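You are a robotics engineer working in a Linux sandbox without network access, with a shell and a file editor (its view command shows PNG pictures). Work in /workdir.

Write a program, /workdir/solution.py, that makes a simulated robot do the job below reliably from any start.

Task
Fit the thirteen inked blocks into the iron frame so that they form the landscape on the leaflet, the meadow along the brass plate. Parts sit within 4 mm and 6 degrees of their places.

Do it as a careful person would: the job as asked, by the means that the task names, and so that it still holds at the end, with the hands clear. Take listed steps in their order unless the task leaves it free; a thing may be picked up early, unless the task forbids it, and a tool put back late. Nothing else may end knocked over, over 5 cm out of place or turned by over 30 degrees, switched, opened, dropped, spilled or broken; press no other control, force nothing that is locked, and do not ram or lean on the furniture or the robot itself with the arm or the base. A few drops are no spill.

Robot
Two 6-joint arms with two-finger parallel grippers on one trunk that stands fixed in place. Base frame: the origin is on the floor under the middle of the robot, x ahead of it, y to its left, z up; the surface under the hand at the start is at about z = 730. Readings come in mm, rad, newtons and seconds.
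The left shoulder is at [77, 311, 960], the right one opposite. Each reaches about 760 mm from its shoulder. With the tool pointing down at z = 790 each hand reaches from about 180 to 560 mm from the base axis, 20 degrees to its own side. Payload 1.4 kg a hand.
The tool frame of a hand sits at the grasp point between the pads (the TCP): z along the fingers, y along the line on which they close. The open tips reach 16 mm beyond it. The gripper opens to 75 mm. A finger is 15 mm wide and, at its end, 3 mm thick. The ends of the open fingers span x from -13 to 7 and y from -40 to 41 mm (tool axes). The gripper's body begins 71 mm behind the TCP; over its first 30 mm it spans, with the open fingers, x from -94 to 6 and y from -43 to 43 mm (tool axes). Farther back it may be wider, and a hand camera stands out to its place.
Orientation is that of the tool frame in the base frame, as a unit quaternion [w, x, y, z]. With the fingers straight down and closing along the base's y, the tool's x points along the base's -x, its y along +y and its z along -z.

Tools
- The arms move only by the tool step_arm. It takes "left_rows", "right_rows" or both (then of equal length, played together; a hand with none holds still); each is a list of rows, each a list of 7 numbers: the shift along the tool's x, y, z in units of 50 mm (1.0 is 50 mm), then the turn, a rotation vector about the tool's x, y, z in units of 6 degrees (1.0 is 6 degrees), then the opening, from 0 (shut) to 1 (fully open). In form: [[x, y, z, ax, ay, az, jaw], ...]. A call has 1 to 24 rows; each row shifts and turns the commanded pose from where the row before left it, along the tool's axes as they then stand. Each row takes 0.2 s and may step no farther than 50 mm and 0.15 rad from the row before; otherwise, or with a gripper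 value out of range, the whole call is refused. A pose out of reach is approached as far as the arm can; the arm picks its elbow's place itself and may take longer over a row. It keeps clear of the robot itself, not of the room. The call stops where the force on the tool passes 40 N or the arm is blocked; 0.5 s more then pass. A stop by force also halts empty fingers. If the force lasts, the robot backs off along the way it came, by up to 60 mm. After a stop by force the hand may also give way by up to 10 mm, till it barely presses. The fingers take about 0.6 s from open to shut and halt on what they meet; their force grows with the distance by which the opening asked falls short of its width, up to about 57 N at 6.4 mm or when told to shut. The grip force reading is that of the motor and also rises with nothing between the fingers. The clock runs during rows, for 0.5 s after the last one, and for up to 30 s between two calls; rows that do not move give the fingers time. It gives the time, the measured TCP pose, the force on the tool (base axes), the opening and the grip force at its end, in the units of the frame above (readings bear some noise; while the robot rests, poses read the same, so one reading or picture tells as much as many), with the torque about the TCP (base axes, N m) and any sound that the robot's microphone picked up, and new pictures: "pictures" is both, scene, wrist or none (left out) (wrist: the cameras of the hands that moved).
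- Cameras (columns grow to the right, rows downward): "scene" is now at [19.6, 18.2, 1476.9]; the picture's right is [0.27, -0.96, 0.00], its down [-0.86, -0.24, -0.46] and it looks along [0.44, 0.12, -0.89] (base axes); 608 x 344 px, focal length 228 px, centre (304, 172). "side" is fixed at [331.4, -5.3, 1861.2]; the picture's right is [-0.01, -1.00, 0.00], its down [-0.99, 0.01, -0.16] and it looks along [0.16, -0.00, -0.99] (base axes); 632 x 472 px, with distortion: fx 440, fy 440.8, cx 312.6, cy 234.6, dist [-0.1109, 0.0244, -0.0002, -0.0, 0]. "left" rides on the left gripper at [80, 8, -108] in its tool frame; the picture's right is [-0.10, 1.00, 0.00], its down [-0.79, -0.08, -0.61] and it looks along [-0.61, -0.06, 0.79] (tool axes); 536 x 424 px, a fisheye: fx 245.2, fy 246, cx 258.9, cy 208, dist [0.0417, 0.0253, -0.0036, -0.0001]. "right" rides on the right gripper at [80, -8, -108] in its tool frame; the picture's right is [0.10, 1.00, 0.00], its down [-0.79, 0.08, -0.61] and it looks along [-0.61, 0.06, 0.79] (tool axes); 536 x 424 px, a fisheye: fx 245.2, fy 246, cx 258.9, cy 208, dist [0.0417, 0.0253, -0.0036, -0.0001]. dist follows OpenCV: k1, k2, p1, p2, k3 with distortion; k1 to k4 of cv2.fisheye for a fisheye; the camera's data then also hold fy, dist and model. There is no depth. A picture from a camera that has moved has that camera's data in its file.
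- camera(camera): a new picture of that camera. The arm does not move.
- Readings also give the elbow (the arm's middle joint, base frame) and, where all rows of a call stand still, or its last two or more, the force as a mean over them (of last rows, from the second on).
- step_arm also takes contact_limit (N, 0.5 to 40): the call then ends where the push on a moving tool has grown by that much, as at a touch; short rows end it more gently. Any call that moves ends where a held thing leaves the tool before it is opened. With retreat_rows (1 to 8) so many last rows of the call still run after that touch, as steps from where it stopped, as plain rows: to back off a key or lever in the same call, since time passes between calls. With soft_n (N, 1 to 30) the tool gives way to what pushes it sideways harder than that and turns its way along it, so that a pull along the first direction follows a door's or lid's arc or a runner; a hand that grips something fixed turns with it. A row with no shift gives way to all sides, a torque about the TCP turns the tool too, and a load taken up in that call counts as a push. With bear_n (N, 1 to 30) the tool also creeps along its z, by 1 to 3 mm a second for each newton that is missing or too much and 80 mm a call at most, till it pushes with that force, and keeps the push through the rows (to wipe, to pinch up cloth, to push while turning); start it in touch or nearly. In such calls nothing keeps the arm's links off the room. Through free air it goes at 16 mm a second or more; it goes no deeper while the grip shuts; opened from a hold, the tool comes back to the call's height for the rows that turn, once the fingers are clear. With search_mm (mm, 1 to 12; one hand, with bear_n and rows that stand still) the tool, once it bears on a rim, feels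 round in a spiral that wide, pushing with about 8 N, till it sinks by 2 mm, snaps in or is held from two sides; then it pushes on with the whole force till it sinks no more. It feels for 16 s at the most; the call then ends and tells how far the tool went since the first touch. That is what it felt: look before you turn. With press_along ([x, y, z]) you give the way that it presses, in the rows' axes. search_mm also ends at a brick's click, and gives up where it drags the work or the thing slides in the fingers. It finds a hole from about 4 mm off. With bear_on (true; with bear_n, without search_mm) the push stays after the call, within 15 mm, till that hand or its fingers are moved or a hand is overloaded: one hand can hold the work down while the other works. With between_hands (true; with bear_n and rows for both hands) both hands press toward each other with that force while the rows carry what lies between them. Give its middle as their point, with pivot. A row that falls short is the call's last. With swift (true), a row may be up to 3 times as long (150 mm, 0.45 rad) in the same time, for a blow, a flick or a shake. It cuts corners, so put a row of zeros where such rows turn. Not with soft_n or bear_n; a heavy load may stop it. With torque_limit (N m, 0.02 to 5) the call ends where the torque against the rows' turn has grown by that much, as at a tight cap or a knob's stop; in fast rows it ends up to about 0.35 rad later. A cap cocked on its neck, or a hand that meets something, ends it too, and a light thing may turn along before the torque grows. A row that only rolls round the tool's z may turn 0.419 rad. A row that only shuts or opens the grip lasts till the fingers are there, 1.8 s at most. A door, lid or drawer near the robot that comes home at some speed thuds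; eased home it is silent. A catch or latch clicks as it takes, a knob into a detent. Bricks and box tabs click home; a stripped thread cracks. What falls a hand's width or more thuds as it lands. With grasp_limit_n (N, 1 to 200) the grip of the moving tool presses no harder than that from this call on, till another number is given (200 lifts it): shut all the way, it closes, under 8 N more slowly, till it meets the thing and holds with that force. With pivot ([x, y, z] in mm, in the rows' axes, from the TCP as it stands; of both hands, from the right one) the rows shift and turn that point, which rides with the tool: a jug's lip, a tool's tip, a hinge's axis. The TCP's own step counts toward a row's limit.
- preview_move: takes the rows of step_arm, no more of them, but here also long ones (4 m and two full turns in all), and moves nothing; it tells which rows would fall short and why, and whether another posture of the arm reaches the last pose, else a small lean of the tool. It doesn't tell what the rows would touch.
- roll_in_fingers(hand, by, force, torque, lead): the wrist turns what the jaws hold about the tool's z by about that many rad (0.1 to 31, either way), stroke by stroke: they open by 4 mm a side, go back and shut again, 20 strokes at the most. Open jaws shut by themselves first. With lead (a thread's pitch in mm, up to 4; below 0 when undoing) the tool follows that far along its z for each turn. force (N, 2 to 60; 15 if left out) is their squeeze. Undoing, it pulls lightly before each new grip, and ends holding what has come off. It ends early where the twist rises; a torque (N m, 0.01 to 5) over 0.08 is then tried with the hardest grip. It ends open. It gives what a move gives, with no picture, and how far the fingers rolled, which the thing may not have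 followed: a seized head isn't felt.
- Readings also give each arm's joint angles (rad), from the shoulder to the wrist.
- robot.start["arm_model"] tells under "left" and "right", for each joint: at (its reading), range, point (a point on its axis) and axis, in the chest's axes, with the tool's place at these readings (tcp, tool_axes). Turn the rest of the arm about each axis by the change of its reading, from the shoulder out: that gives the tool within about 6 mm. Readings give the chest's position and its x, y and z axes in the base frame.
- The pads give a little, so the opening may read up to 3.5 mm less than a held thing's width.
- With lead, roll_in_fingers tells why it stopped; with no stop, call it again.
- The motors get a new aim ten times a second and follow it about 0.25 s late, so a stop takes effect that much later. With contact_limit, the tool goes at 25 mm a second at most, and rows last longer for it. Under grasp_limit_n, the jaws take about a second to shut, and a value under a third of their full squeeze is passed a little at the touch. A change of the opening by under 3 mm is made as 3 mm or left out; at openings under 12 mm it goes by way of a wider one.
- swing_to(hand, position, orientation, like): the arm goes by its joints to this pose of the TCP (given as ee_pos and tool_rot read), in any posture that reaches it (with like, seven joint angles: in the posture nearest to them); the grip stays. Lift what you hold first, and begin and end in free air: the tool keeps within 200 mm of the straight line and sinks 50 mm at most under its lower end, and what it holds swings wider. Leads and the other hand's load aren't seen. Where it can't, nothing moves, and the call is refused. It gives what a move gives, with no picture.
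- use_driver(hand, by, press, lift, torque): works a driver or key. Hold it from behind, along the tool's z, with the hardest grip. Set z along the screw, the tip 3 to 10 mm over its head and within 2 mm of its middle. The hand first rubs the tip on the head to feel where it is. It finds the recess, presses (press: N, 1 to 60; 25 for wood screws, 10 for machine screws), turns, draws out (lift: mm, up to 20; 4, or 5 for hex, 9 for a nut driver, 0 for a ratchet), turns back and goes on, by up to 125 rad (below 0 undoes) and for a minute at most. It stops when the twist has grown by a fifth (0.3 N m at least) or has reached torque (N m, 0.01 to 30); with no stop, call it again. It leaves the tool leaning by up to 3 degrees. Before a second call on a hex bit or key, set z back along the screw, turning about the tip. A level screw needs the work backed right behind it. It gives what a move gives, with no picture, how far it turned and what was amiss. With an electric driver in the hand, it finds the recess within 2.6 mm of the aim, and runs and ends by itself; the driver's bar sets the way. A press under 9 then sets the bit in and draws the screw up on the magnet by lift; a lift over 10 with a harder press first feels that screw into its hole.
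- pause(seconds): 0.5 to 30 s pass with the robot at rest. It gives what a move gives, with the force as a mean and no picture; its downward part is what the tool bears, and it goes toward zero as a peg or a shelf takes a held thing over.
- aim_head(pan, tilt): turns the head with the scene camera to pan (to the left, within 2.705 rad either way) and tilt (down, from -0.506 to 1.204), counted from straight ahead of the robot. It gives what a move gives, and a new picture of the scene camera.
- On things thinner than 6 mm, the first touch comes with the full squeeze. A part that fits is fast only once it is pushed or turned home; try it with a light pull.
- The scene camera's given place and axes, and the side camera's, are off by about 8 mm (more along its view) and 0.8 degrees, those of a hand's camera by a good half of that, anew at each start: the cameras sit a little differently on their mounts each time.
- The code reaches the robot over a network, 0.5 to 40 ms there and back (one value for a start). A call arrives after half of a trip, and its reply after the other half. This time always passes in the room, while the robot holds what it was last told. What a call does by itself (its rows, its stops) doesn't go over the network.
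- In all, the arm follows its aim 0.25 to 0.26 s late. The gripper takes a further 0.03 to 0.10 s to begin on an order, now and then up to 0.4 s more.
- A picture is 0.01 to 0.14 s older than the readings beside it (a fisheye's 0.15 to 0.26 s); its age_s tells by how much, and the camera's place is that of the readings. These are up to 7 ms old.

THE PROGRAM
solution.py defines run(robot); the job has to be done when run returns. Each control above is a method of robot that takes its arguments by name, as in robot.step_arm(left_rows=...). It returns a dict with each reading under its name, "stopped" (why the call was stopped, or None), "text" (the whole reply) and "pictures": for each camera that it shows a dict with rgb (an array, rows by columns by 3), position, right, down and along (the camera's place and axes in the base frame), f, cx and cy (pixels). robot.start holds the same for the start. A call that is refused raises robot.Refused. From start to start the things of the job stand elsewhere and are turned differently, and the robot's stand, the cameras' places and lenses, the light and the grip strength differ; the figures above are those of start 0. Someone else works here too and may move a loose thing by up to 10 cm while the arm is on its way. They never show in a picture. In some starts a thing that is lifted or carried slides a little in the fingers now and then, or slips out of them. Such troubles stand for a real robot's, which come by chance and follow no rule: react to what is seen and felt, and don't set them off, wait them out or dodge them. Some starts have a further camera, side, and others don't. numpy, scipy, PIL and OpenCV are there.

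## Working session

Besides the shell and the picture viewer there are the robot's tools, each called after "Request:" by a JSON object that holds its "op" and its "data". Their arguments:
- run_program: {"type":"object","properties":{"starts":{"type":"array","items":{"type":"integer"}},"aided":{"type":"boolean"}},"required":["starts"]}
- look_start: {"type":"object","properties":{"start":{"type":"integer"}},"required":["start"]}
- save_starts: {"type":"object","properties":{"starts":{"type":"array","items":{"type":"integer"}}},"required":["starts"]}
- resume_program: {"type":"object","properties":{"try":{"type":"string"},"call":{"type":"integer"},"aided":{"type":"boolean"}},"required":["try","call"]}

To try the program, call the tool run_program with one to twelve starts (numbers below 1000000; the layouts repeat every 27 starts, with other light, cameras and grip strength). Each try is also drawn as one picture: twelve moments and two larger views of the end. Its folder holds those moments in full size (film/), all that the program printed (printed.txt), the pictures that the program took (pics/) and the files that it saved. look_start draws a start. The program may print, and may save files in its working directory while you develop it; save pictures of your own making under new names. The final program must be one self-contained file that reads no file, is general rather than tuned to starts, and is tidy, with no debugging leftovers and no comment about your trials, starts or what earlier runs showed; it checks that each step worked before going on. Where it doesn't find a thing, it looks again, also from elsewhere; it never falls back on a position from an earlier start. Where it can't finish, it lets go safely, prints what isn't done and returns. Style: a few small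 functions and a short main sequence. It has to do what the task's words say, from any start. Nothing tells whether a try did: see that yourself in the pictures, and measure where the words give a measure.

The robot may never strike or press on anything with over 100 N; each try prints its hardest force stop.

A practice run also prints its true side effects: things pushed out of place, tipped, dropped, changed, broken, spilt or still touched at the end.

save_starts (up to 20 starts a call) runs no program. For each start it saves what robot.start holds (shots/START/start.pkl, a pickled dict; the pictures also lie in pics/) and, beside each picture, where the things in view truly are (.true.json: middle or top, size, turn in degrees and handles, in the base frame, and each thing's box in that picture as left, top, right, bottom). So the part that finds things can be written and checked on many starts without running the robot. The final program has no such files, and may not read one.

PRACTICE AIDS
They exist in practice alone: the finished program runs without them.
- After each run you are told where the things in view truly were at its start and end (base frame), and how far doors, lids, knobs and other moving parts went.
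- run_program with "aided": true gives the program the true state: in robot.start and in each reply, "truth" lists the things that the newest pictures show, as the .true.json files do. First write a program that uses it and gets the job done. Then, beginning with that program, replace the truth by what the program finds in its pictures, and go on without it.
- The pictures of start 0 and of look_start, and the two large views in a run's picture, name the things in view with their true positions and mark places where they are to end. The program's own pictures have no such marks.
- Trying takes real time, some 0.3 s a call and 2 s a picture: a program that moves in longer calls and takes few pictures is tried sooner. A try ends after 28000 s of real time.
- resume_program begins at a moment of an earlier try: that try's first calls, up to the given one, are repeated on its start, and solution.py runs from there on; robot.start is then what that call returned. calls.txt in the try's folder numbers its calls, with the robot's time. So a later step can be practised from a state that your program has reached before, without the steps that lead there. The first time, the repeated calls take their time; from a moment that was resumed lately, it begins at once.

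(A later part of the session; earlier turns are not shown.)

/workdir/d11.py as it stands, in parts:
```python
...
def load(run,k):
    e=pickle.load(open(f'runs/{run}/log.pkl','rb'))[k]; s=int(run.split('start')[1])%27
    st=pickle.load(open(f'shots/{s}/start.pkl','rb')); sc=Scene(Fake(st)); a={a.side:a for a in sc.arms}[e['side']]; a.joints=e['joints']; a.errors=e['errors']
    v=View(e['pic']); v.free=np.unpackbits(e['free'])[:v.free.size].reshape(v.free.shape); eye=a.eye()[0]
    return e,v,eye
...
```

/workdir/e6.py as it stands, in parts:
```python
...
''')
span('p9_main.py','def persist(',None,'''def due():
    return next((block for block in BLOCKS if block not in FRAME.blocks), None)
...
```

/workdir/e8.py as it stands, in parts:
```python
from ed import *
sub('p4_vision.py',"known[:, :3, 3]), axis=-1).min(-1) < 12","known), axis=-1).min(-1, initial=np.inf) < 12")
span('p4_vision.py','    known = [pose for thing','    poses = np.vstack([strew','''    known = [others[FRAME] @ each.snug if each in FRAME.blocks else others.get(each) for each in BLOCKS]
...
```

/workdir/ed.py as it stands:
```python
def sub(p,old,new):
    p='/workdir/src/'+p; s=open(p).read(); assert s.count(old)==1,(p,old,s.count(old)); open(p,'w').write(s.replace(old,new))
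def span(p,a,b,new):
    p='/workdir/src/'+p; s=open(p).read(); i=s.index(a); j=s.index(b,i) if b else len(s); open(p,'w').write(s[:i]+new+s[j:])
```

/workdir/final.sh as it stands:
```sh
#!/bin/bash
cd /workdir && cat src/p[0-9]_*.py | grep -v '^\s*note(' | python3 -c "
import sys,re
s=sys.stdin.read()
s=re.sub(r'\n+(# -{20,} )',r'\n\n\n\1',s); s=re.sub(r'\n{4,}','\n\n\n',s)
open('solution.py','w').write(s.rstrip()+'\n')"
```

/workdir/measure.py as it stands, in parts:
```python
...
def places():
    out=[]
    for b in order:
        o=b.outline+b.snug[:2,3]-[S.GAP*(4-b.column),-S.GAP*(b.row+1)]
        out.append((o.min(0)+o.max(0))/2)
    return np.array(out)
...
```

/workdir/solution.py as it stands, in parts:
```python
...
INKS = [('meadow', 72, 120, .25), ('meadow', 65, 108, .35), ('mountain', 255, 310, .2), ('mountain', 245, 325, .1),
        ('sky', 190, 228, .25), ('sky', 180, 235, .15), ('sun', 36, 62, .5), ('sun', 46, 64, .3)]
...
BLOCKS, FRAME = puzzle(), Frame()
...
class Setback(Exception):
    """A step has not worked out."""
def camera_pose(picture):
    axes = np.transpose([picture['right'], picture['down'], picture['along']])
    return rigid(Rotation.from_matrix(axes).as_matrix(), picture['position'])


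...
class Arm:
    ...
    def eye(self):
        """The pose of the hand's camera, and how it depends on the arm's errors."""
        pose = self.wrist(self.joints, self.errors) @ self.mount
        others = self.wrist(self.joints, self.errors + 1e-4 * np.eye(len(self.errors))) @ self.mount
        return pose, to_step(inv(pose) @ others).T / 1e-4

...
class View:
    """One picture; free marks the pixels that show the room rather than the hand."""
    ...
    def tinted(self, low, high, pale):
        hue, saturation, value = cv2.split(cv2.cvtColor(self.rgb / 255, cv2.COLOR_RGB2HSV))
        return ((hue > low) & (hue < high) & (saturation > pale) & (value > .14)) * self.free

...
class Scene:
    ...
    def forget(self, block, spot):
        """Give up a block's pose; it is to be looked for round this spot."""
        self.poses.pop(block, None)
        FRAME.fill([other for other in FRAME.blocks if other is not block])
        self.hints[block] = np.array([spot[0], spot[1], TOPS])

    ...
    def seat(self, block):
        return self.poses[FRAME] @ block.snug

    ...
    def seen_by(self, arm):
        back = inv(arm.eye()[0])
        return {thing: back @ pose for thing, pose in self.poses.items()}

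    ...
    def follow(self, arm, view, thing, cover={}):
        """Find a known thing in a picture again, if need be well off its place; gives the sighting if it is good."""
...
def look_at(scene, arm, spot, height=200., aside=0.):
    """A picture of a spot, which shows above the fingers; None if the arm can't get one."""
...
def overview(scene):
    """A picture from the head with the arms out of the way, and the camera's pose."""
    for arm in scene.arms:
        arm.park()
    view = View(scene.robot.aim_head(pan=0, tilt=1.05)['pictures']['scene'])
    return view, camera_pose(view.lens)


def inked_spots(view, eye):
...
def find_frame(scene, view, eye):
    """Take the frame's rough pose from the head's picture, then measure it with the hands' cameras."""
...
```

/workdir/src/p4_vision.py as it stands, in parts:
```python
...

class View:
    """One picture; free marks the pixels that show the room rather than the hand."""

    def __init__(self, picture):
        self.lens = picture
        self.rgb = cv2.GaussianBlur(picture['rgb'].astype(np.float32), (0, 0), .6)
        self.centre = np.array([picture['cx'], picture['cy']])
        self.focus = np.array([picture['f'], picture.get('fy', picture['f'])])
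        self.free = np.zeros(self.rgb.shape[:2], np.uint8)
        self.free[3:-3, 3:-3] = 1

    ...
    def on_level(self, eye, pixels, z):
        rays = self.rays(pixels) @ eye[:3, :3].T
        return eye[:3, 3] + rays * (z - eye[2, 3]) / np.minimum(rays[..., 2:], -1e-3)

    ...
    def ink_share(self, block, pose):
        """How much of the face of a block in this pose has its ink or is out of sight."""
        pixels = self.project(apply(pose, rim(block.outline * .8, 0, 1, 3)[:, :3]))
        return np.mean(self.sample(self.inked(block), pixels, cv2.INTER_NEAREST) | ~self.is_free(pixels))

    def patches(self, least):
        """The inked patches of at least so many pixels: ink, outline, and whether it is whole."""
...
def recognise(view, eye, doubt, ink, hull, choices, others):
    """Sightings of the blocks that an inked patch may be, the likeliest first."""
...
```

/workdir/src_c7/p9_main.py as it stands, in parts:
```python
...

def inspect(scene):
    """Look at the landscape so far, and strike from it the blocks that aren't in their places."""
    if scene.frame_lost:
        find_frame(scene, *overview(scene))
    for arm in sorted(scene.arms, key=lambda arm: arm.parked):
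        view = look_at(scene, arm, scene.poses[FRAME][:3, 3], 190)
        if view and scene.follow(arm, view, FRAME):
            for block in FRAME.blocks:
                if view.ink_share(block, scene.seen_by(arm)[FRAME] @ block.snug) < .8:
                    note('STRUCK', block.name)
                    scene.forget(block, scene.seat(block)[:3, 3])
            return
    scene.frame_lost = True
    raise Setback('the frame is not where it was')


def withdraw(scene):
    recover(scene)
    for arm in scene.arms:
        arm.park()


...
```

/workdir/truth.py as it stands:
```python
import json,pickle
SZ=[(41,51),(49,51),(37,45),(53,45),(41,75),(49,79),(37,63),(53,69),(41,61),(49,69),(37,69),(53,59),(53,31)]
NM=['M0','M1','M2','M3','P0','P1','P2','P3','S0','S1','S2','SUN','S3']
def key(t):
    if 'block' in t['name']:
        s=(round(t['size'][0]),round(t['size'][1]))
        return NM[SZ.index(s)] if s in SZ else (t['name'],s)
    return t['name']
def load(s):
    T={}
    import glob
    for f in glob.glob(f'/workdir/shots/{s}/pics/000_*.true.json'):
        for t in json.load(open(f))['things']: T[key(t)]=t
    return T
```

```bash
cd /workdir && cat > hue2.py <<'EOF'
import cv2,numpy as np,glob,pickle
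out={}
for d in sorted(glob.glob('runs/01[5-9]_*')+glob.glob('runs/02[012456]_*')):
    for cam in 'left','right':
        fs=sorted(glob.glob(f'{d}/pics/*_{cam}.png'),key=lambda p:int(p.split('/')[-1].split('_')[0]))
        if len(fs)<8: continue
        rows=[]
        for f in fs[::max(1,len(fs)//24)]:
            im=cv2.imread(f)
            if im is None: continue
            rgb=cv2.GaussianBlur(im[...,::-1].astype(np.float32),(0,0),.8)
            g=np.median(rgb[345:415,215:305].reshape(-1,3),0)
            top=rgb[5:230,90:440]
            h,s,v=cv2.split(cv2.cvtColor(top/255,cv2.COLOR_RGB2HSV))
            r=[g]
            for lo,hi,p,vv in (70,135,.3,.4),(245,325,.15,.2),(185,235,.35,.4),(38,65,.62,.6),(125,190,.2,.15):
                m=cv2.erode(((h>lo)&(h<hi)&(s>p)&(v>vv)).astype(np.uint8),np.ones((5,5),np.uint8))>0
                r.append(np.median(top[m],0) if m.sum()>500 else np.full(3,np.nan))
            rows.append(r)
        out[d.split('/')[1],cam]=np.array(rows)
pickle.dump(out,open('hue2.pkl','wb'))
EOF
time python3 hue2.py && cat > hue3.py <<'EOF'
import cv2,numpy as np,pickle,warnings
warnings.simplefilter('ignore')
out=pickle.load(open('hue2.pkl','rb'))
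def hsv(c): return cv2.cvtColor((np.nan_to_num(c)/255).astype(np.float32)[None],cv2.COLOR_RGB2HSV)[0]*np.where(np.isnan(c[:,:1]),np.nan,1)
G=np.array([np.median(a[:,0]/a[:,0,1:2],0) for a in out.values()]); print('gripper ratio',np.percentile(G,[0,5,50,95,100],axis=0).round(3))
print('within-camera sd',np.median([np.std(a[:,0]/a[:,0,1:2],0) for a in out.values()],0).round(3))
ref=np.median(G,0)
for mode in 'raw','camera','picture':
    print(mode)
    for k,n in enumerate(['meadow','mountain','sky','sun','mat'],1):
        H=[];Sx=[]
        for a in out.values():
            g=a[:,0]/a[:,0,1:2]
            gain={'raw':1,'camera':ref/np.median(g,0),'picture':ref/g}[mode]
            x=hsv(a[:,k]*gain); H.append(x[:,0]); Sx.append(x[:,1])
        med=np.array([np.nanmedian(h) for h in H]); H=np.concatenate(H); Sx=np.concatenate(Sx)
        print(' ',n,'cam medians',np.nanpercentile(med,[0,5,50,95,100]).round(),'all',np.nanpercentile(H,[.2,2,98,99.8]).round(),'sat',np.nanpercentile(Sx,[.2,2,50]).round(2))
EOF
python3 hue3.py
```

```text
gripper ratio [[0.845 1.    0.778]
 [0.939 1.    0.84 ]
 [1.02  1.    0.951]
 [1.12  1.    1.033]
 [1.215 1.    1.103]]
within-camera sd [0.034 0.    0.037]
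raw
  meadow cam medians [ 85.  93.  99. 111. 128.] all [ 84.  90. 130. 133.] sat [0.31 0.33 0.51]
  mountain cam medians [259. 267. 281. 296. 311.] all [257. 262. 307. 316.] sat [0.19 0.24 0.38]
  sky cam medians [196. 201. 205. 208. 211.] all [195. 199. 227. 231.] sat [0.38 0.41 0.52]
  sun cam medians [39. 40. 43. 46. 49.] all [39. 39. 48. 52.] sat [0.64 0.65 0.75]
  mat cam medians [127. 132. 145. 158. 168.] all [128. 130. 165. 169.] sat [0.24 0.26 0.33]
camera
  meadow cam medians [ 90.  94.  99. 109. 145.] all [ 87.  92. 144. 160.] sat [0.29 0.35 0.5 ]
  mountain cam medians [256. 265. 280. 294. 304.] all [250. 259. 301. 313.] sat [0.21 0.25 0.38]
  sky cam medians [201. 202. 206. 210. 211.] all [199. 201. 229. 232.] sat [0.34 0.4  0.52]
  sun cam medians [39. 40. 43. 47. 51.] all [37. 39. 51. 55.] sat [0.58 0.61 0.75]
  mat cam medians [120. 130. 146. 162. 168.] all [117. 124. 165. 173.] sat [0.23 0.25 0.33]
picture
  meadow cam medians [ 91.  94.  99. 116. 144.] all [ 87.  91. 143. 162.] sat [0.29 0.34 0.5 ]
  mountain cam medians [255. 264. 280. 295. 307.] all [239. 251. 304. 315.] sat [0.21 0.26 0.39]
  sky cam medians [200. 203. 206. 212. 214.] all [198. 201. 228. 231.] sat [0.34 0.4  0.53]
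  sun cam medians [39. 40. 43. 47. 50.] all [38. 39. 52. 57.] sat [0.5  0.57 0.75]
  mat cam medians [119. 130. 145. 160. 181.] all [111. 121. 180. 195.] sat [0.22 0.25 0.33]
real	1m3.641s
user	0m46.786s
sys	0m2.050s
```

```bash
cd /workdir && cat > hue4.py <<'EOF'
import cv2,numpy as np,glob,json,time
import solution as S
OLD=list(S.INKS); NEW=OLD+[('meadow',95,138,.3)]
def pic(f):
    p=json.load(open(f[:-3]+'json')); p['rgb']=cv2.imread(f)[...,::-1]; return p
extra=[]; area=[]
for d in sorted(glob.glob('runs/01[5-9]_*')+glob.glob('runs/02[012456]_*')):
    fs=sorted(glob.glob(f'{d}/pics/*_scene.png'))
    if len(fs)<2: continue
    p=pic(fs[1]); v=S.View(p); n=[]
    for inks in OLD,NEW:
        S.INKS[:]=inks; n.append(len(S.inked_spots(v,S.camera_pose(p))))
    extra.append((n[1]-n[0],n[0],d[5:]))
    for cam in 'left','right':
        fs=sorted(glob.glob(f'{d}/pics/*_{cam}.png'))[1:14]
        a=0
        for f in fs:
            v=S.View(pic(f)); v.free[260:]=0
            o=v.tinted(*OLD[0][1:])|v.tinted(*OLD[1][1:]); m=v.tinted(*NEW[-1][1:])&~cv2.dilate(o,np.ones((5,5),np.uint8))&1
            if m.sum()>a: a,best=int(m.sum()),f
        area.append((a,best))
print(len(extra),sorted(extra)[::-1][:12]); print('spots',np.percentile([e[1] for e in extra],[0,10,50,90,100]))
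area.sort(reverse=True); print(len(area),area[:12], np.percentile([a for a,_ in area],[50,75,90]))
t=[]
for a,f in area[:6]:
    v=S.View(pic(f)); im=cv2.imread(f); im[v.tinted(*NEW[-1][1:])>0]=(0,0,255); t.append(im[:280])
cv2.imwrite('v/hue4.png',np.vstack([np.hstack(t[:3]),np.hstack(t[3:])]))
EOF
time python3 hue4.py
```

```text
92 [(9, 21, '015_start7'), (8, 14, '020_start107'), (7, 17, '017_start57'), (5, 15, '016_start45'), (5, 13, '022_start153'), (4, 16, '025_start198'), (3, 18, '026_start211'), (3, 18, '025_start197'), (3, 18, '018_start77'), (3, 17, '024_start172'), (3, 15, '024_start180'), (3, 15, '015_start45')]
spots [12.  13.1 16.  21.  26. ]
184 [(34471, 'runs/025_start195/pics/109_left.png'), (33079, 'runs/020_start103/pics/016_left.png'), (28909, 'runs/020_start85/pics/061_right.png'), (28559, 'runs/018_start77/pics/018_left.png'), (28280, 'runs/019_start85/pics/056_right.png'), (25970, 'runs/026_start211/pics/019_left.png'), (25790, 'runs/026_start202/pics/020_left.png'), (24537, 'runs/022_start151/pics/086_left.png'), (24529, 'runs/026_start211/pics/045_right.png'), (24479, 'runs/020_start103/pics/055_right.png'), (22863, 'runs/022_start123/pics/047_right.png'), (21144, 'runs/015_start46/pics/029_left.png')] [ 1673.   6252.  16552.1]
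real	0m36.555s
user	0m29.288s
sys	0m6.647s
```

View /workdir/v/hue4.png

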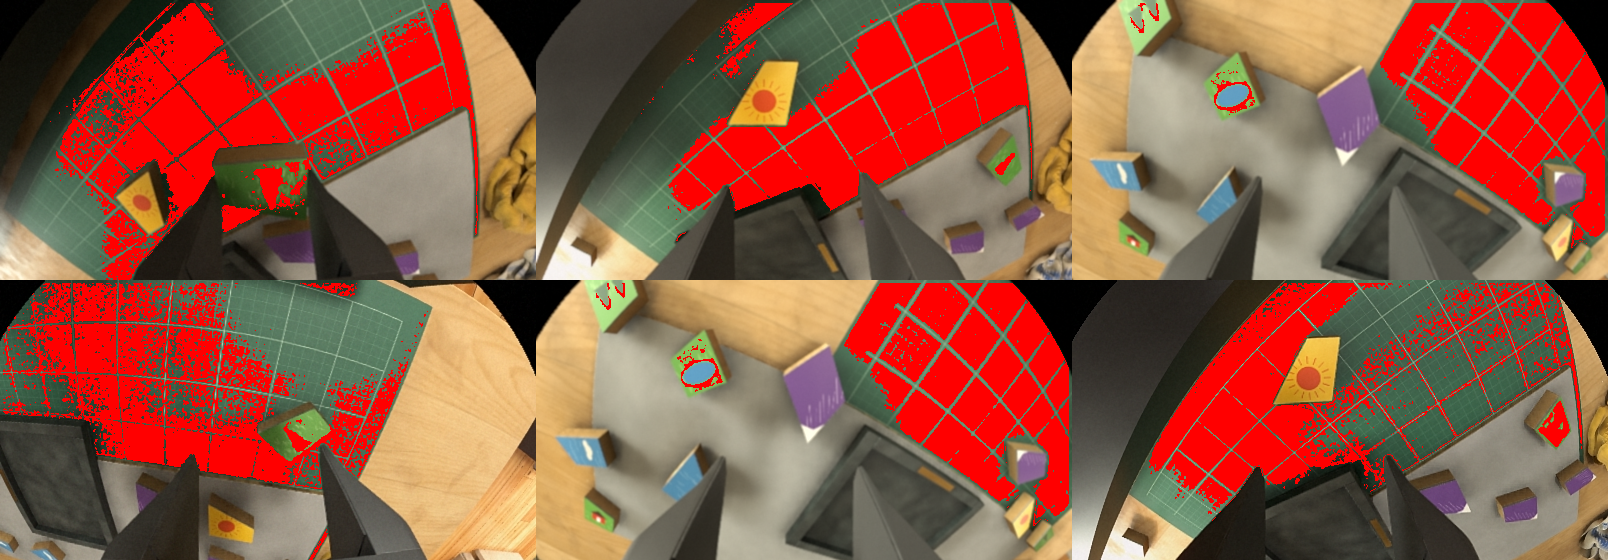

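```bash
cd /workdir && cat > hue5.py <<'EOF'
import cv2,numpy as np,glob,pickle
def hsv(rgb): return cv2.split(cv2.cvtColor(rgb/255,cv2.COLOR_RGB2HSV))
rows=[]
for d in sorted(glob.glob('runs/01[5-9]_*')+glob.glob('runs/02[012456]_*')):
    for cam in 'left','right':
        fs=sorted(glob.glob(f'{d}/pics/*_{cam}.png'),key=lambda p:int(p.split('/')[-1].split('_')[0]))
        if len(fs)<8: continue
        for f in fs[1::max(1,len(fs)//14)]+fs[-1:]:
            rgb=cv2.GaussianBlur(cv2.imread(f)[...,::-1].astype(np.float32),(0,0),.6)
            top=rgb.max(2); m=(np.ptp(rgb,axis=2)<.25*top)&(top<220)
            g=rgb[m].mean(0)
            h,s,v=hsv(rgb); reg=np.zeros(h.shape,bool); reg[5:230,90:440]=1
            me=cv2.erode(((h>70)&(h<124)&(s>.36)&(v>.35)&reg).astype(np.uint8),np.ones((5,5),np.uint8))>0
            ma=cv2.erode(((h>124)&(h<190)&(s>.2)&(v>.15)&reg).astype(np.uint8),np.ones((5,5),np.uint8))>0
            mo=cv2.erode(((h>240)&(h<330)&(s>.15)&(v>.2)&reg).astype(np.uint8),np.ones((5,5),np.uint8))>0
            c=lambda m,n:np.median(rgb[m],0) if m.sum()>n else np.full(3,np.nan)
            rows.append((f,g,c(me,400),c(ma,3000),c(mo,400)))
pickle.dump(rows,open('hue5.pkl','wb'))
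EOF
python3 hue5.py; cat > hue6.py <<'EOF'
import cv2,numpy as np,pickle
rows=pickle.load(open('hue5.pkl','rb'))
F=[r[0] for r in rows]; G,ME,MA,MO=(np.array([r[i] for r in rows]) for i in (1,2,3,4))
def hue(c): return cv2.cvtColor((np.nan_to_num(c)/255).astype(np.float32)[None],cv2.COLOR_RGB2HSV)[0][:,0]*np.where(np.isnan(c[:,0]),np.nan,1)
br=G[:,2]/G[:,0]; print(len(F),'B/R',np.percentile(br,[0,1,10,50,90,99,100]).round(2))
print('209 left',br[[('start209' in f and 'left' in f) for f in F]].round(2))
for lo,hi in (0,.85),(.85,.9),(.9,.95),(.95,1),(1,1.05),(1.05,1.1),(1.1,2):
    k=(br>lo)&(br<=hi); print(lo,hi,k.sum(),'meadow',np.nanpercentile(hue(ME[k]),[2,50,98]).round(),'mat',np.nanpercentile(hue(MA[k]),[2,50,98]).round(),'mountain',np.nanpercentile(hue(MO[k]),[2,50,98]).round())
for ref in 1,.97:
  gain=np.minimum(1,ref/br)[:,None]**np.array([-.5,0,.5]); k=br>ref
  print('after',ref,'meadow',np.nanpercentile(hue(ME*gain)[k],[0,2,50,98,100]).round(),'mat',np.nanpercentile(hue(MA*gain)[k],[0,2,50,98]).round(),'mountain',np.nanpercentile(hue(MO*gain)[k],[0,2,50,98,100]).round())
h=hue(ME); o=np.argsort(-np.nan_to_num(h))[:25]; print([(F[i][5:].replace('/pics',''),int(h[i]),round(float(br[i]),2)) for i in o])
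EOF
python3 hue6.py
```

```text
3101 B/R [0.77 0.81 0.85 0.92 1.   1.09 1.13]
209 left [1.08 1.07 1.06 1.02 1.09 1.1  1.02 1.1  0.99 1.07 1.1  1.06 1.11 1.07
 1.08 1.11]
0 0.85 279 meadow [86. 93. 97.] mat [128. 133. 138.] mountain [287. 297. 315.]
0.85 0.9 746 meadow [ 89.  96. 100.] mat [130. 138. 147.] mountain [278. 287. 313.]
0.9 0.95 1165 meadow [ 94.  99. 104.] mat [136. 145. 153.] mountain [271. 281. 294.]
0.95 1 606 meadow [ 98. 103. 108.] mat [143. 152. 159.] mountain [266. 273. 283.]
1 1.05 205 meadow [101. 107. 116.] mat [146. 158. 166.] mountain [259. 268. 276.]
1.05 1.1 83 meadow [104. 112. 115.] mat [153. 165. 169.] mountain [254. 262. 268.]
1.1 2 17 meadow [112. 114. 118.] mat [165. 166. 169.] mountain [257. 259. 263.]
after 1 meadow [ 99. 100. 106. 112. 118.] mat [142. 147. 156. 164.] mountain [252. 262. 269. 276. 281.]
after 0.97 meadow [ 95.  98. 104. 109. 116.] mat [136. 142. 152. 161.] mountain [254. 264. 273. 282. 287.]
[('022_start149/070_left.png', 119, 1.04), ('026_start209/218_left.png', 119, 1.02), ('022_start149/068_left.png', 117, 1.05), ('022_start149/013_left.png', 117, 1.11), ('022_start149/017_left.png', 116, 1.11), ('024_start149/635_left.png', 116, 1.11), ('024_start149/008_left.png', 115, 1.06), ('020_start105/287_right.png', 115, 0.98), ('022_start149/008_left.png', 115, 1.06), ('018_start69/107_left.png', 114, 1.04), ('024_start149/639_left.png', 114, 1.06), ('024_start149/187_left.png', 114, 1.09), ('018_start69/098_left.png', 114, 1.04), ('018_start69/100_left.png', 114, 1.04), ('026_start209/751_left.png', 114, 1.11), ('026_start209/076_left.png', 114, 1.07), ('026_start209/673_left.png', 114, 1.11), ('025_start200/168_left.png', 114, 1.0), ('024_start149/357_left.png', 113, 1.11), ('020_start105/333_right.png', 113, 0.98), ('022_start149/112_right.png',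 113, 1.08), ('026_start209/119_left.png', 113, 1.06), ('024_start149/314_left.png', 113, 1.1), ('022_start149/037_right.png', 113, 1.07), ('022_start149/134_right.png', 113, 1.08)]
```

```bash
cd /workdir && cp solution.py solution_v1.py && cp -r src src_v1 && cat > /tmp/e.py <<'EOF'
from ed import *
sub('p4_vision.py', '''class View:
''', '''def balanced(rgb):
    """A picture with any strong warm or cold cast, as its grey parts show it, brought back to mild."""
    top = rgb.max(2)
    red, _, blue = rgb[(np.ptp(rgb, axis=2) < top / 4) & (top < 220)].sum(0, float) + 1
    return rgb * np.float32((np.clip(blue / red, .87, .97) * red / blue) ** np.array([-.5, 0, .5]))


class View:
''')
sub('p4_vision.py', "self.rgb = cv2.GaussianBlur(picture['rgb'].astype(np.float32), (0, 0), .6)", "self.rgb = balanced(cv2.GaussianBlur(picture['rgb'].astype(np.float32), (0, 0), .6))")
span('p9_main.py', 'def inspect(', 'def withdraw(', '''def inspect(scene):
    """Look at the landscape so far, and strike from it the blocks that no picture shows in their places."""
    if scene.frame_lost:
        find_frame(scene, *overview(scene))
    unseen, frame = FRAME.blocks, None
    for arm in sorted(scene.arms, key=lambda arm: arm.parked):
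        for aside in 0, .6:
            view = unseen and look_at(scene, arm, scene.poses[FRAME][:3, 3], 190, aside)
            if view and scene.follow(arm, view, FRAME):
                frame = scene.seen_by(arm)[FRAME]
                unseen = [block for block in unseen if view.ink_share(block, frame @ block.snug) < .8]
    if frame is None:
        scene.frame_lost = True
        raise Setback('the frame is not where it was')
    for block in unseen:
        scene.forget(block, scene.seat(block)[:3, 3])


''')
EOF
sed -n '/^def inspect/,/^def withdraw/p' src/p9_main.py | grep -n note; PYTHONPATH=. python3 /tmp/e.py && ./final.sh && cat > hue7.py <<'EOF'
import cv2,numpy as np,glob,json,pickle,sys,importlib
S=importlib.import_module(sys.argv[1])
import truth
def pic(f):
    p=json.load(open(f[:-3]+'json')); p['rgb']=cv2.imread(f)[...,::-1]; return p
rows=pickle.load(open('hue5.pkl','rb'))
br=np.array([r[1][2]/r[1][0] for r in rows]); F=[r[0] for r in rows]
o=np.argsort(br)
for name,idx in ('warm',o[:200:2]),('cold',o[-200::2]):
    cnt={}
    for i in idx:
        p=pic(F[i]); v=S.View(p); v.free[250:]=0; eye=S.camera_pose(p); got=set()
        for ink,hull,whole in v.patches(300):
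            spot=v.on_level(eye,hull.mean(0),S.TOPS)[0]
            if not whole or np.linalg.norm(spot-eye[:3,3])>350: continue
            r=S.recognise(v,eye,S.LOOSE,ink,hull,S.BLOCKS,{})
            if r and r[0].score>.78: got.add(r[0].thing)
        for b in got: cnt[b.ink]=cnt.get(b.ink,0)+1
    print(sys.argv[1],name,sorted(cnt.items()))
hits=[];n=[]
for d in sorted(glob.glob('runs/01[5-9]_*')+glob.glob('runs/02[012456]_*')):
    fs=sorted(glob.glob(f'{d}/pics/*_scene.png'))
    if len(fs)<2 or int(fs[1].split('/')[-1][:3])>12: continue
    p=pic(fs[1]); sp=np.array(S.inked_spots(S.View(p),S.camera_pose(p)))
    T=truth.load(int(d.split('start')[1])%27)
    B=np.array([t['middle'][:2] for k,t in T.items() if k in truth.NM])
    hits.append((np.linalg.norm(B[:,None]-sp[:,:2],axis=2).min(1)>45).sum()); n.append(len(sp))
print(sys.argv[1],'head pictures',len(hits),'blocks missed',sum(hits),'spots',np.mean(n).round(1),max(n))
EOF
(python3 hue7.py solution_v1 > /tmp/a.txt 2>&1 & python3 hue7.py solution > /tmp/b.txt 2>&1; wait); cat /tmp/a.txt /tmp/b.txt
```

```text
10:                    note('STRUCK', block.name)
solution_v1 warm [('meadow', 31), ('mountain', 37), ('sky', 54), ('sun', 16)]
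solution_v1 cold [('meadow', 40), ('mountain', 50), ('sky', 54), ('sun', 17)]
Traceback (most recent call last):
  File "/workdir/hue7.py", line 26, in <module>
    B=np.array([t['middle'][:2] for k,t in T.items() if k in truth.NM])
                ~^^^^^^^^^^
KeyError: 'middle'
solution warm [('meadow', 30), ('mountain', 38), ('sky', 55), ('sun', 16)]
solution cold [('meadow', 42), ('mountain', 50), ('sky', 54), ('sun', 15)]
Traceback (most recent call last):
  File "/workdir/hue7.py", line 26, in <module>
    B=np.array([t['middle'][:2] for k,t in T.items() if k in truth.NM])
                ~^^^^^^^^^^
KeyError: 'middle'
```

```bash
cd /workdir && python3 -c "
import truth; T=truth.load(0); print(T['M0'])" && cat > hue8.py <<'EOF'
import cv2,numpy as np,glob,json,pickle,sys
import solution as N, solution_v1 as O, truth
def pic(f):
    p=json.load(open(f[:-3]+'json')); p['rgb']=cv2.imread(f)[...,::-1]; return p
for S in O,N:
    hits=[];n=[]
    for d in sorted(glob.glob('runs/01[5-9]_*')+glob.glob('runs/02[012456]_*')):
        fs=sorted(glob.glob(f'{d}/pics/*_scene.png'))
        if len(fs)<2 or int(fs[1].split('/')[-1][:3])>12: continue
        p=pic(fs[1]); sp=np.array(S.inked_spots(S.View(p),S.camera_pose(p)))
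        T=truth.load(int(d.split('start')[1])%27)
        B=np.array([(t.get('middle') or t.get('pos') or t.get('position') or t.get('xyz') or t.get('centre'))[:2] for k,t in T.items() if k in truth.NM])
        hits.append((np.linalg.norm(B[:,None]-sp[:,:2],axis=2).min(1)>45).sum()); n.append(len(sp))
    print(S.__name__,'head pictures',len(hits),'blocks missed',sum(hits),'spots',np.mean(n).round(1),max(n))
EOF
cat > hue9.py <<'EOF'
import cv2,numpy as np,glob,json,pickle,sys
import solution as N, solution_v1 as O
def pic(f):
    p=json.load(open(f[:-3]+'json')); p['rgb']=cv2.imread(f)[...,::-1]; return p
rows=pickle.load(open('hue5.pkl','rb'))
br=np.array([r[1][2]/r[1][0] for r in rows]); F=[r[0] for r in rows]
o=np.argsort(br); tot={}
for name,idx in ('warm',o[:400]),('cold',o[-400:]):
  for i in idx:
    p=pic(F[i]); res=[]
    for S in O,N:
        v=S.View(p); v.free[250:]=0; eye=S.camera_pose(p); best=0
        for ink,hull,whole in v.patches(300):
            if ink!='sun': continue
            spot=v.on_level(eye,hull.mean(0),S.TOPS)[0]
            if not whole or np.linalg.norm(spot-eye[:3,3])>350: continue
            r=S.recognise(v,eye,S.LOOSE,ink,hull,S.BLOCKS,{})
            if r: best=max(best,r[0].score)
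        res.append(best)
    k=(name,res[0]>.78,res[1]>.78); tot[k]=tot.get(k,0)+1
    if k[1]!=k[2]: print(name,F[i][5:],np.round(res,2),br[i].round(2))
print(tot)
EOF
python3 hue9.py & python3 hue8.py; wait
```

```text
{'name': 'meadow block', 'centre': [471.0, -322.0, 749.0], 'size': [41.0, 51.0, 22.0], 'yaw': -137.0, 'tilt': 0, 'foot_top_z': [738.0, 760.0], 'box': [0, 226, 16, 247]}
solution_v1 head pictures 92 blocks missed 6 spots 16.7 26
solution head pictures 92 blocks missed 4 spots 16.5 26
warm 025_start198/pics/406_left.png [0.59 0.98] 0.78
warm 021_start123/pics/262_left.png [0.28 0.95] 0.81
warm 025_start196/pics/524_right.png [0.3  0.87] 0.83
warm 020_start103/pics/103_left.png [0.94 0.4 ] 0.83
cold 025_start190/pics/403_left.png [0.74 0.92] 1.01
cold 020_start105/pics/762_right.png [0.85 0.47] 1.05
cold 022_start149/pics/008_left.png [0.96 0.48] 1.06
cold 024_start149/pics/158_right.png [0.29 0.93] 1.08
cold 022_start149/pics/049_left.png [0.97 0.16] 1.1
cold 022_start149/pics/013_left.png [0.95 0.58] 1.11
{('warm', False, False): 337, ('warm', np.False_, np.True_): 3, ('warm', np.True_, np.True_): 59, ('warm', np.True_, np.False_): 1, ('cold', False, False): 329, ('cold', np.True_, np.True_): 65, ('cold', np.False_, np.True_): 2, ('cold', np.True_, np.False_): 4}
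```

Request:
{"op": "run_program", "data": {"starts": [209,149,198]}}

```text
start 209: the program ran to its end; ended at 771 s after 561 calls; force stops 0; side effects: none; picture: runs/027_start209/film.png
truly, at the start (base frame, mm): iron frame middle [472.0, 100.0, 746.0], turned -90.0 degrees; meadow block middle [441.0, -237.0, 749.0], turned -63.0 degrees; mountain block middle [440.0, -111.0, 749.0], turned -84.0 degrees; sky block middle [656.0, 232.0, 749.0], turned 76.0 degrees; meadow block middle [548.0, -132.0, 749.0], turned 145.0 degrees; mountain block middle [422.0, 268.0, 749.0], turned -92.0 degrees; sky block middle [664.0, -220.0, 749.0], turned -118.0 degrees; meadow block middle [300.0, -171.0, 741.0], turned 180.0 degrees; mountain block middle [624.0, 374.0, 749.0], turned 9.0 degrees; sky block middle [563.0, -252.0, 749.0], turned -158.0 degrees; meadow block middle [367.0, 455.0, 747.0], turned -59.0 degrees; mountain block middle [528.0, 356.0, 749.0], turned -95.0 degrees; sun block middle [422.0, 356.0, 749.0], turned -85.0 degrees; sky block middle [650.0, -18.0, 749.0], turned -122.0 degrees; gray project board middle [540.0, 100.0, 734.0], turned -90.0 degrees
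truly, at the end (base frame, mm): iron frame middle [472.0, 99.0, 746.0], turned -90.0 degrees; meadow block middle [422.0, 168.0, 754.0], turned -90.0 degrees; mountain block middle [473.0, 168.0, 754.0], turned -90.0 degrees; sky block middle [515.0, 169.0, 754.0], turned -88.0 degrees; meadow block middle [422.0, 123.0, 754.0], turned -90.0 degrees; mountain block middle [472.0, 123.0, 754.0], turned -90.0 degrees; sky block middle [511.0, 122.0, 754.0], turned -90.0 degrees; meadow block middle [419.0, 79.0, 754.0], turned -90.0 degrees; mountain block middle [464.0, 79.0, 754.0], turned -90.0 degrees; sky block middle [511.0, 79.0, 754.0], turned -90.0 degrees; meadow block middle [419.0, 34.0, 754.0], turned -90.0 degrees; mountain block middle [461.0, 34.0, 754.0], turned -90.0 degrees; sun block middle [491.0, 34.0, 754.0], turned -90.0 degrees; sky block middle [529.0, 34.0, 754.0], turned -90.0 degrees; yellow t-shirt middle [531.0, 597.0, 763.0], its own corners (two of the hem, then the upper outer ends) [[578.0, 580.0, 731.0], [513.0, 585.0, 731.0], [446.0, 580.0, 731.0], [595.0, 635.0, 731.0]], the middle of its top edge [488.0, 594.0, 770.0], 18% lying open
Setback: the meadow block 2 has moved.
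Setback: the right arm stopped: stopped in row 7 (right hand): the held thing left the tool; the commanded pose is now the measured one.
All thirteen blocks lie in the frame.

start 149: the program ran to its end; ended at 815 s after 576 calls; force stops 0; side effects: none; picture: runs/027_start149/film.png
truly, at the start (base frame, mm): iron frame middle [472.0, 0.0, 746.0], turned -90.0 degrees; meadow block middle [302.0, -222.0, 741.0], turned -123.0 degrees; mountain block middle [422.0, -168.0, 749.0], turned -94.0 degrees; sky block middle [564.0, 162.0, 749.0], turned 19.0 degrees; meadow block middle [540.0, -268.0, 749.0], turned 119.0 degrees; mountain block middle [266.0, 145.0, 741.0], turned -153.0 degrees; sky block middle [639.0, -312.0, 749.0], turned -112.0 degrees; meadow block middle [218.0, -255.0, 741.0], turned 19.0 degrees; mountain block middle [528.0, 344.0, 749.0], turned -95.0 degrees; sky block middle [545.0, -372.0, 749.0], turned 103.0 degrees; meadow block middle [422.0, 344.0, 749.0], turned -178.0 degrees; mountain block middle [528.0, 256.0, 749.0], turned -95.0 degrees; sun block middle [422.0, 256.0, 749.0], turned -85.0 degrees; sky block middle [646.0, -53.0, 749.0], turned -162.0 degrees; gray project board middle [540.0, 0.0, 734.0], turned -90.0 degrees
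truly, at the end (base frame, mm): iron frame middle [472.0, -1.0, 746.0], turned -90.0 degrees; meadow block middle [422.0, 69.0, 754.0], turned -90.0 degrees; mountain block middle [474.0, 68.0, 754.0], turned -90.0 degrees; sky block middle [515.0, 68.0, 754.0], turned -90.0 degrees; meadow block middle [422.0, 24.0, 754.0], turned -90.0 degrees; mountain block middle [471.0, 23.0, 754.0], turned -90.0 degrees; sky block middle [510.0, 23.0, 754.0], turned -90.0 degrees; meadow block middle [419.0, -21.0, 754.0], turned -90.0 degrees; mountain block middle [463.0, -21.0, 754.0], turned -90.0 degrees; sky block middle [511.0, -21.0, 754.0], turned -90.0 degrees; meadow block middle [419.0, -66.0, 754.0], turned -90.0 degrees; mountain block middle [460.0, -66.0, 754.0], turned -90.0 degrees; sun block middle [491.0, -66.0, 754.0], turned -90.0 degrees; sky block middle [529.0, -66.0, 754.0], turned -90.0 degrees; yellow t-shirt middle [531.0, 497.0, 763.0], its own corners (two of the hem, then the upper outer ends) [[578.0, 480.0, 731.0], [513.0, 485.0, 731.0], [446.0, 480.0, 731.0], [595.0, 535.0, 731.0]], the middle of its top edge [488.0, 494.0, 770.0], 18% lying open
Setback: the left arm stopped: stopped in row 1 (left hand): the held thing left the tool; the commanded pose is now the measured one.
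All thirteen blocks lie in the frame.

start 198: the program ran to its end; ended at 814 s after 582 calls; force stops 0; side effects: none; picture: runs/027_start198/film.png
truly, at the start (base frame, mm): iron frame middle [472.0, 100.0, 746.0], turned -90.0 degrees; meadow block middle [418.0, -272.0, 749.0], turned 62.0 degrees; mountain block middle [303.0, -92.0, 741.0], turned 75.0 degrees; sky block middle [528.0, 268.0, 749.0], turned -92.0 degrees; meadow block middle [525.0, -224.0, 749.0], turned -167.0 degrees; mountain block middle [305.0, 135.0, 741.0], turned 123.0 degrees; sky block middle [629.0, -134.0, 749.0], turned 166.0 degrees; meadow block middle [422.0, -156.0, 749.0], turned -4.0 degrees; mountain block middle [535.0, 472.0, 749.0], turned 103.0 degrees; sky block middle [624.0, -288.0, 747.0], turned -98.0 degrees; meadow block middle [392.0, 449.0, 749.0], turned -105.0 degrees; mountain block middle [528.0, 356.0, 749.0], turned -95.0 degrees; sun block middle [422.0, 356.0, 749.0], turned -85.0 degrees; sky block middle [643.0, 26.0, 749.0], turned 90.0 degrees; gray project board middle [540.0, 100.0, 734.0], turned -90.0 degrees
truly, at the end (base frame, mm): iron frame middle [472.0, 99.0, 746.0], turned -90.0 degrees; meadow block middle [422.0, 168.0, 754.0], turned -90.0 degrees; mountain block middle [474.0, 168.0, 754.0], turned -90.0 degrees; sky block middle [515.0, 169.0, 754.0], turned -90.0 degrees; meadow block middle [422.0, 123.0, 754.0], turned -90.0 degrees; mountain block middle [472.0, 122.0, 754.0], turned -90.0 degrees; sky block middle [510.0, 122.0, 754.0], turned -90.0 degrees; meadow block middle [419.0, 79.0, 754.0], turned -90.0 degrees; mountain block middle [463.0, 79.0, 754.0], turned -90.0 degrees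; sky block middle [510.0, 79.0, 754.0], turned -90.0 degrees; meadow block middle [419.0, 34.0, 754.0], turned -90.0 degrees; mountain block middle [461.0, 34.0, 754.0], turned -90.0 degrees; sun block middle [491.0, 34.0, 754.0], turned -90.0 degrees; sky block middle [529.0, 34.0, 754.0], turned -90.0 degrees; yellow t-shirt middle [531.0, 597.0, 763.0], its own corners (two of the hem, then the upper outer ends) [[578.0, 580.0, 731.0], [513.0, 585.0, 731.0], [446.0, 580.0, 731.0], [595.0, 635.0, 731.0]], the middle of its top edge [488.0, 594.0, 770.0], 18% lying open
All thirteen blocks lie in the frame.
```

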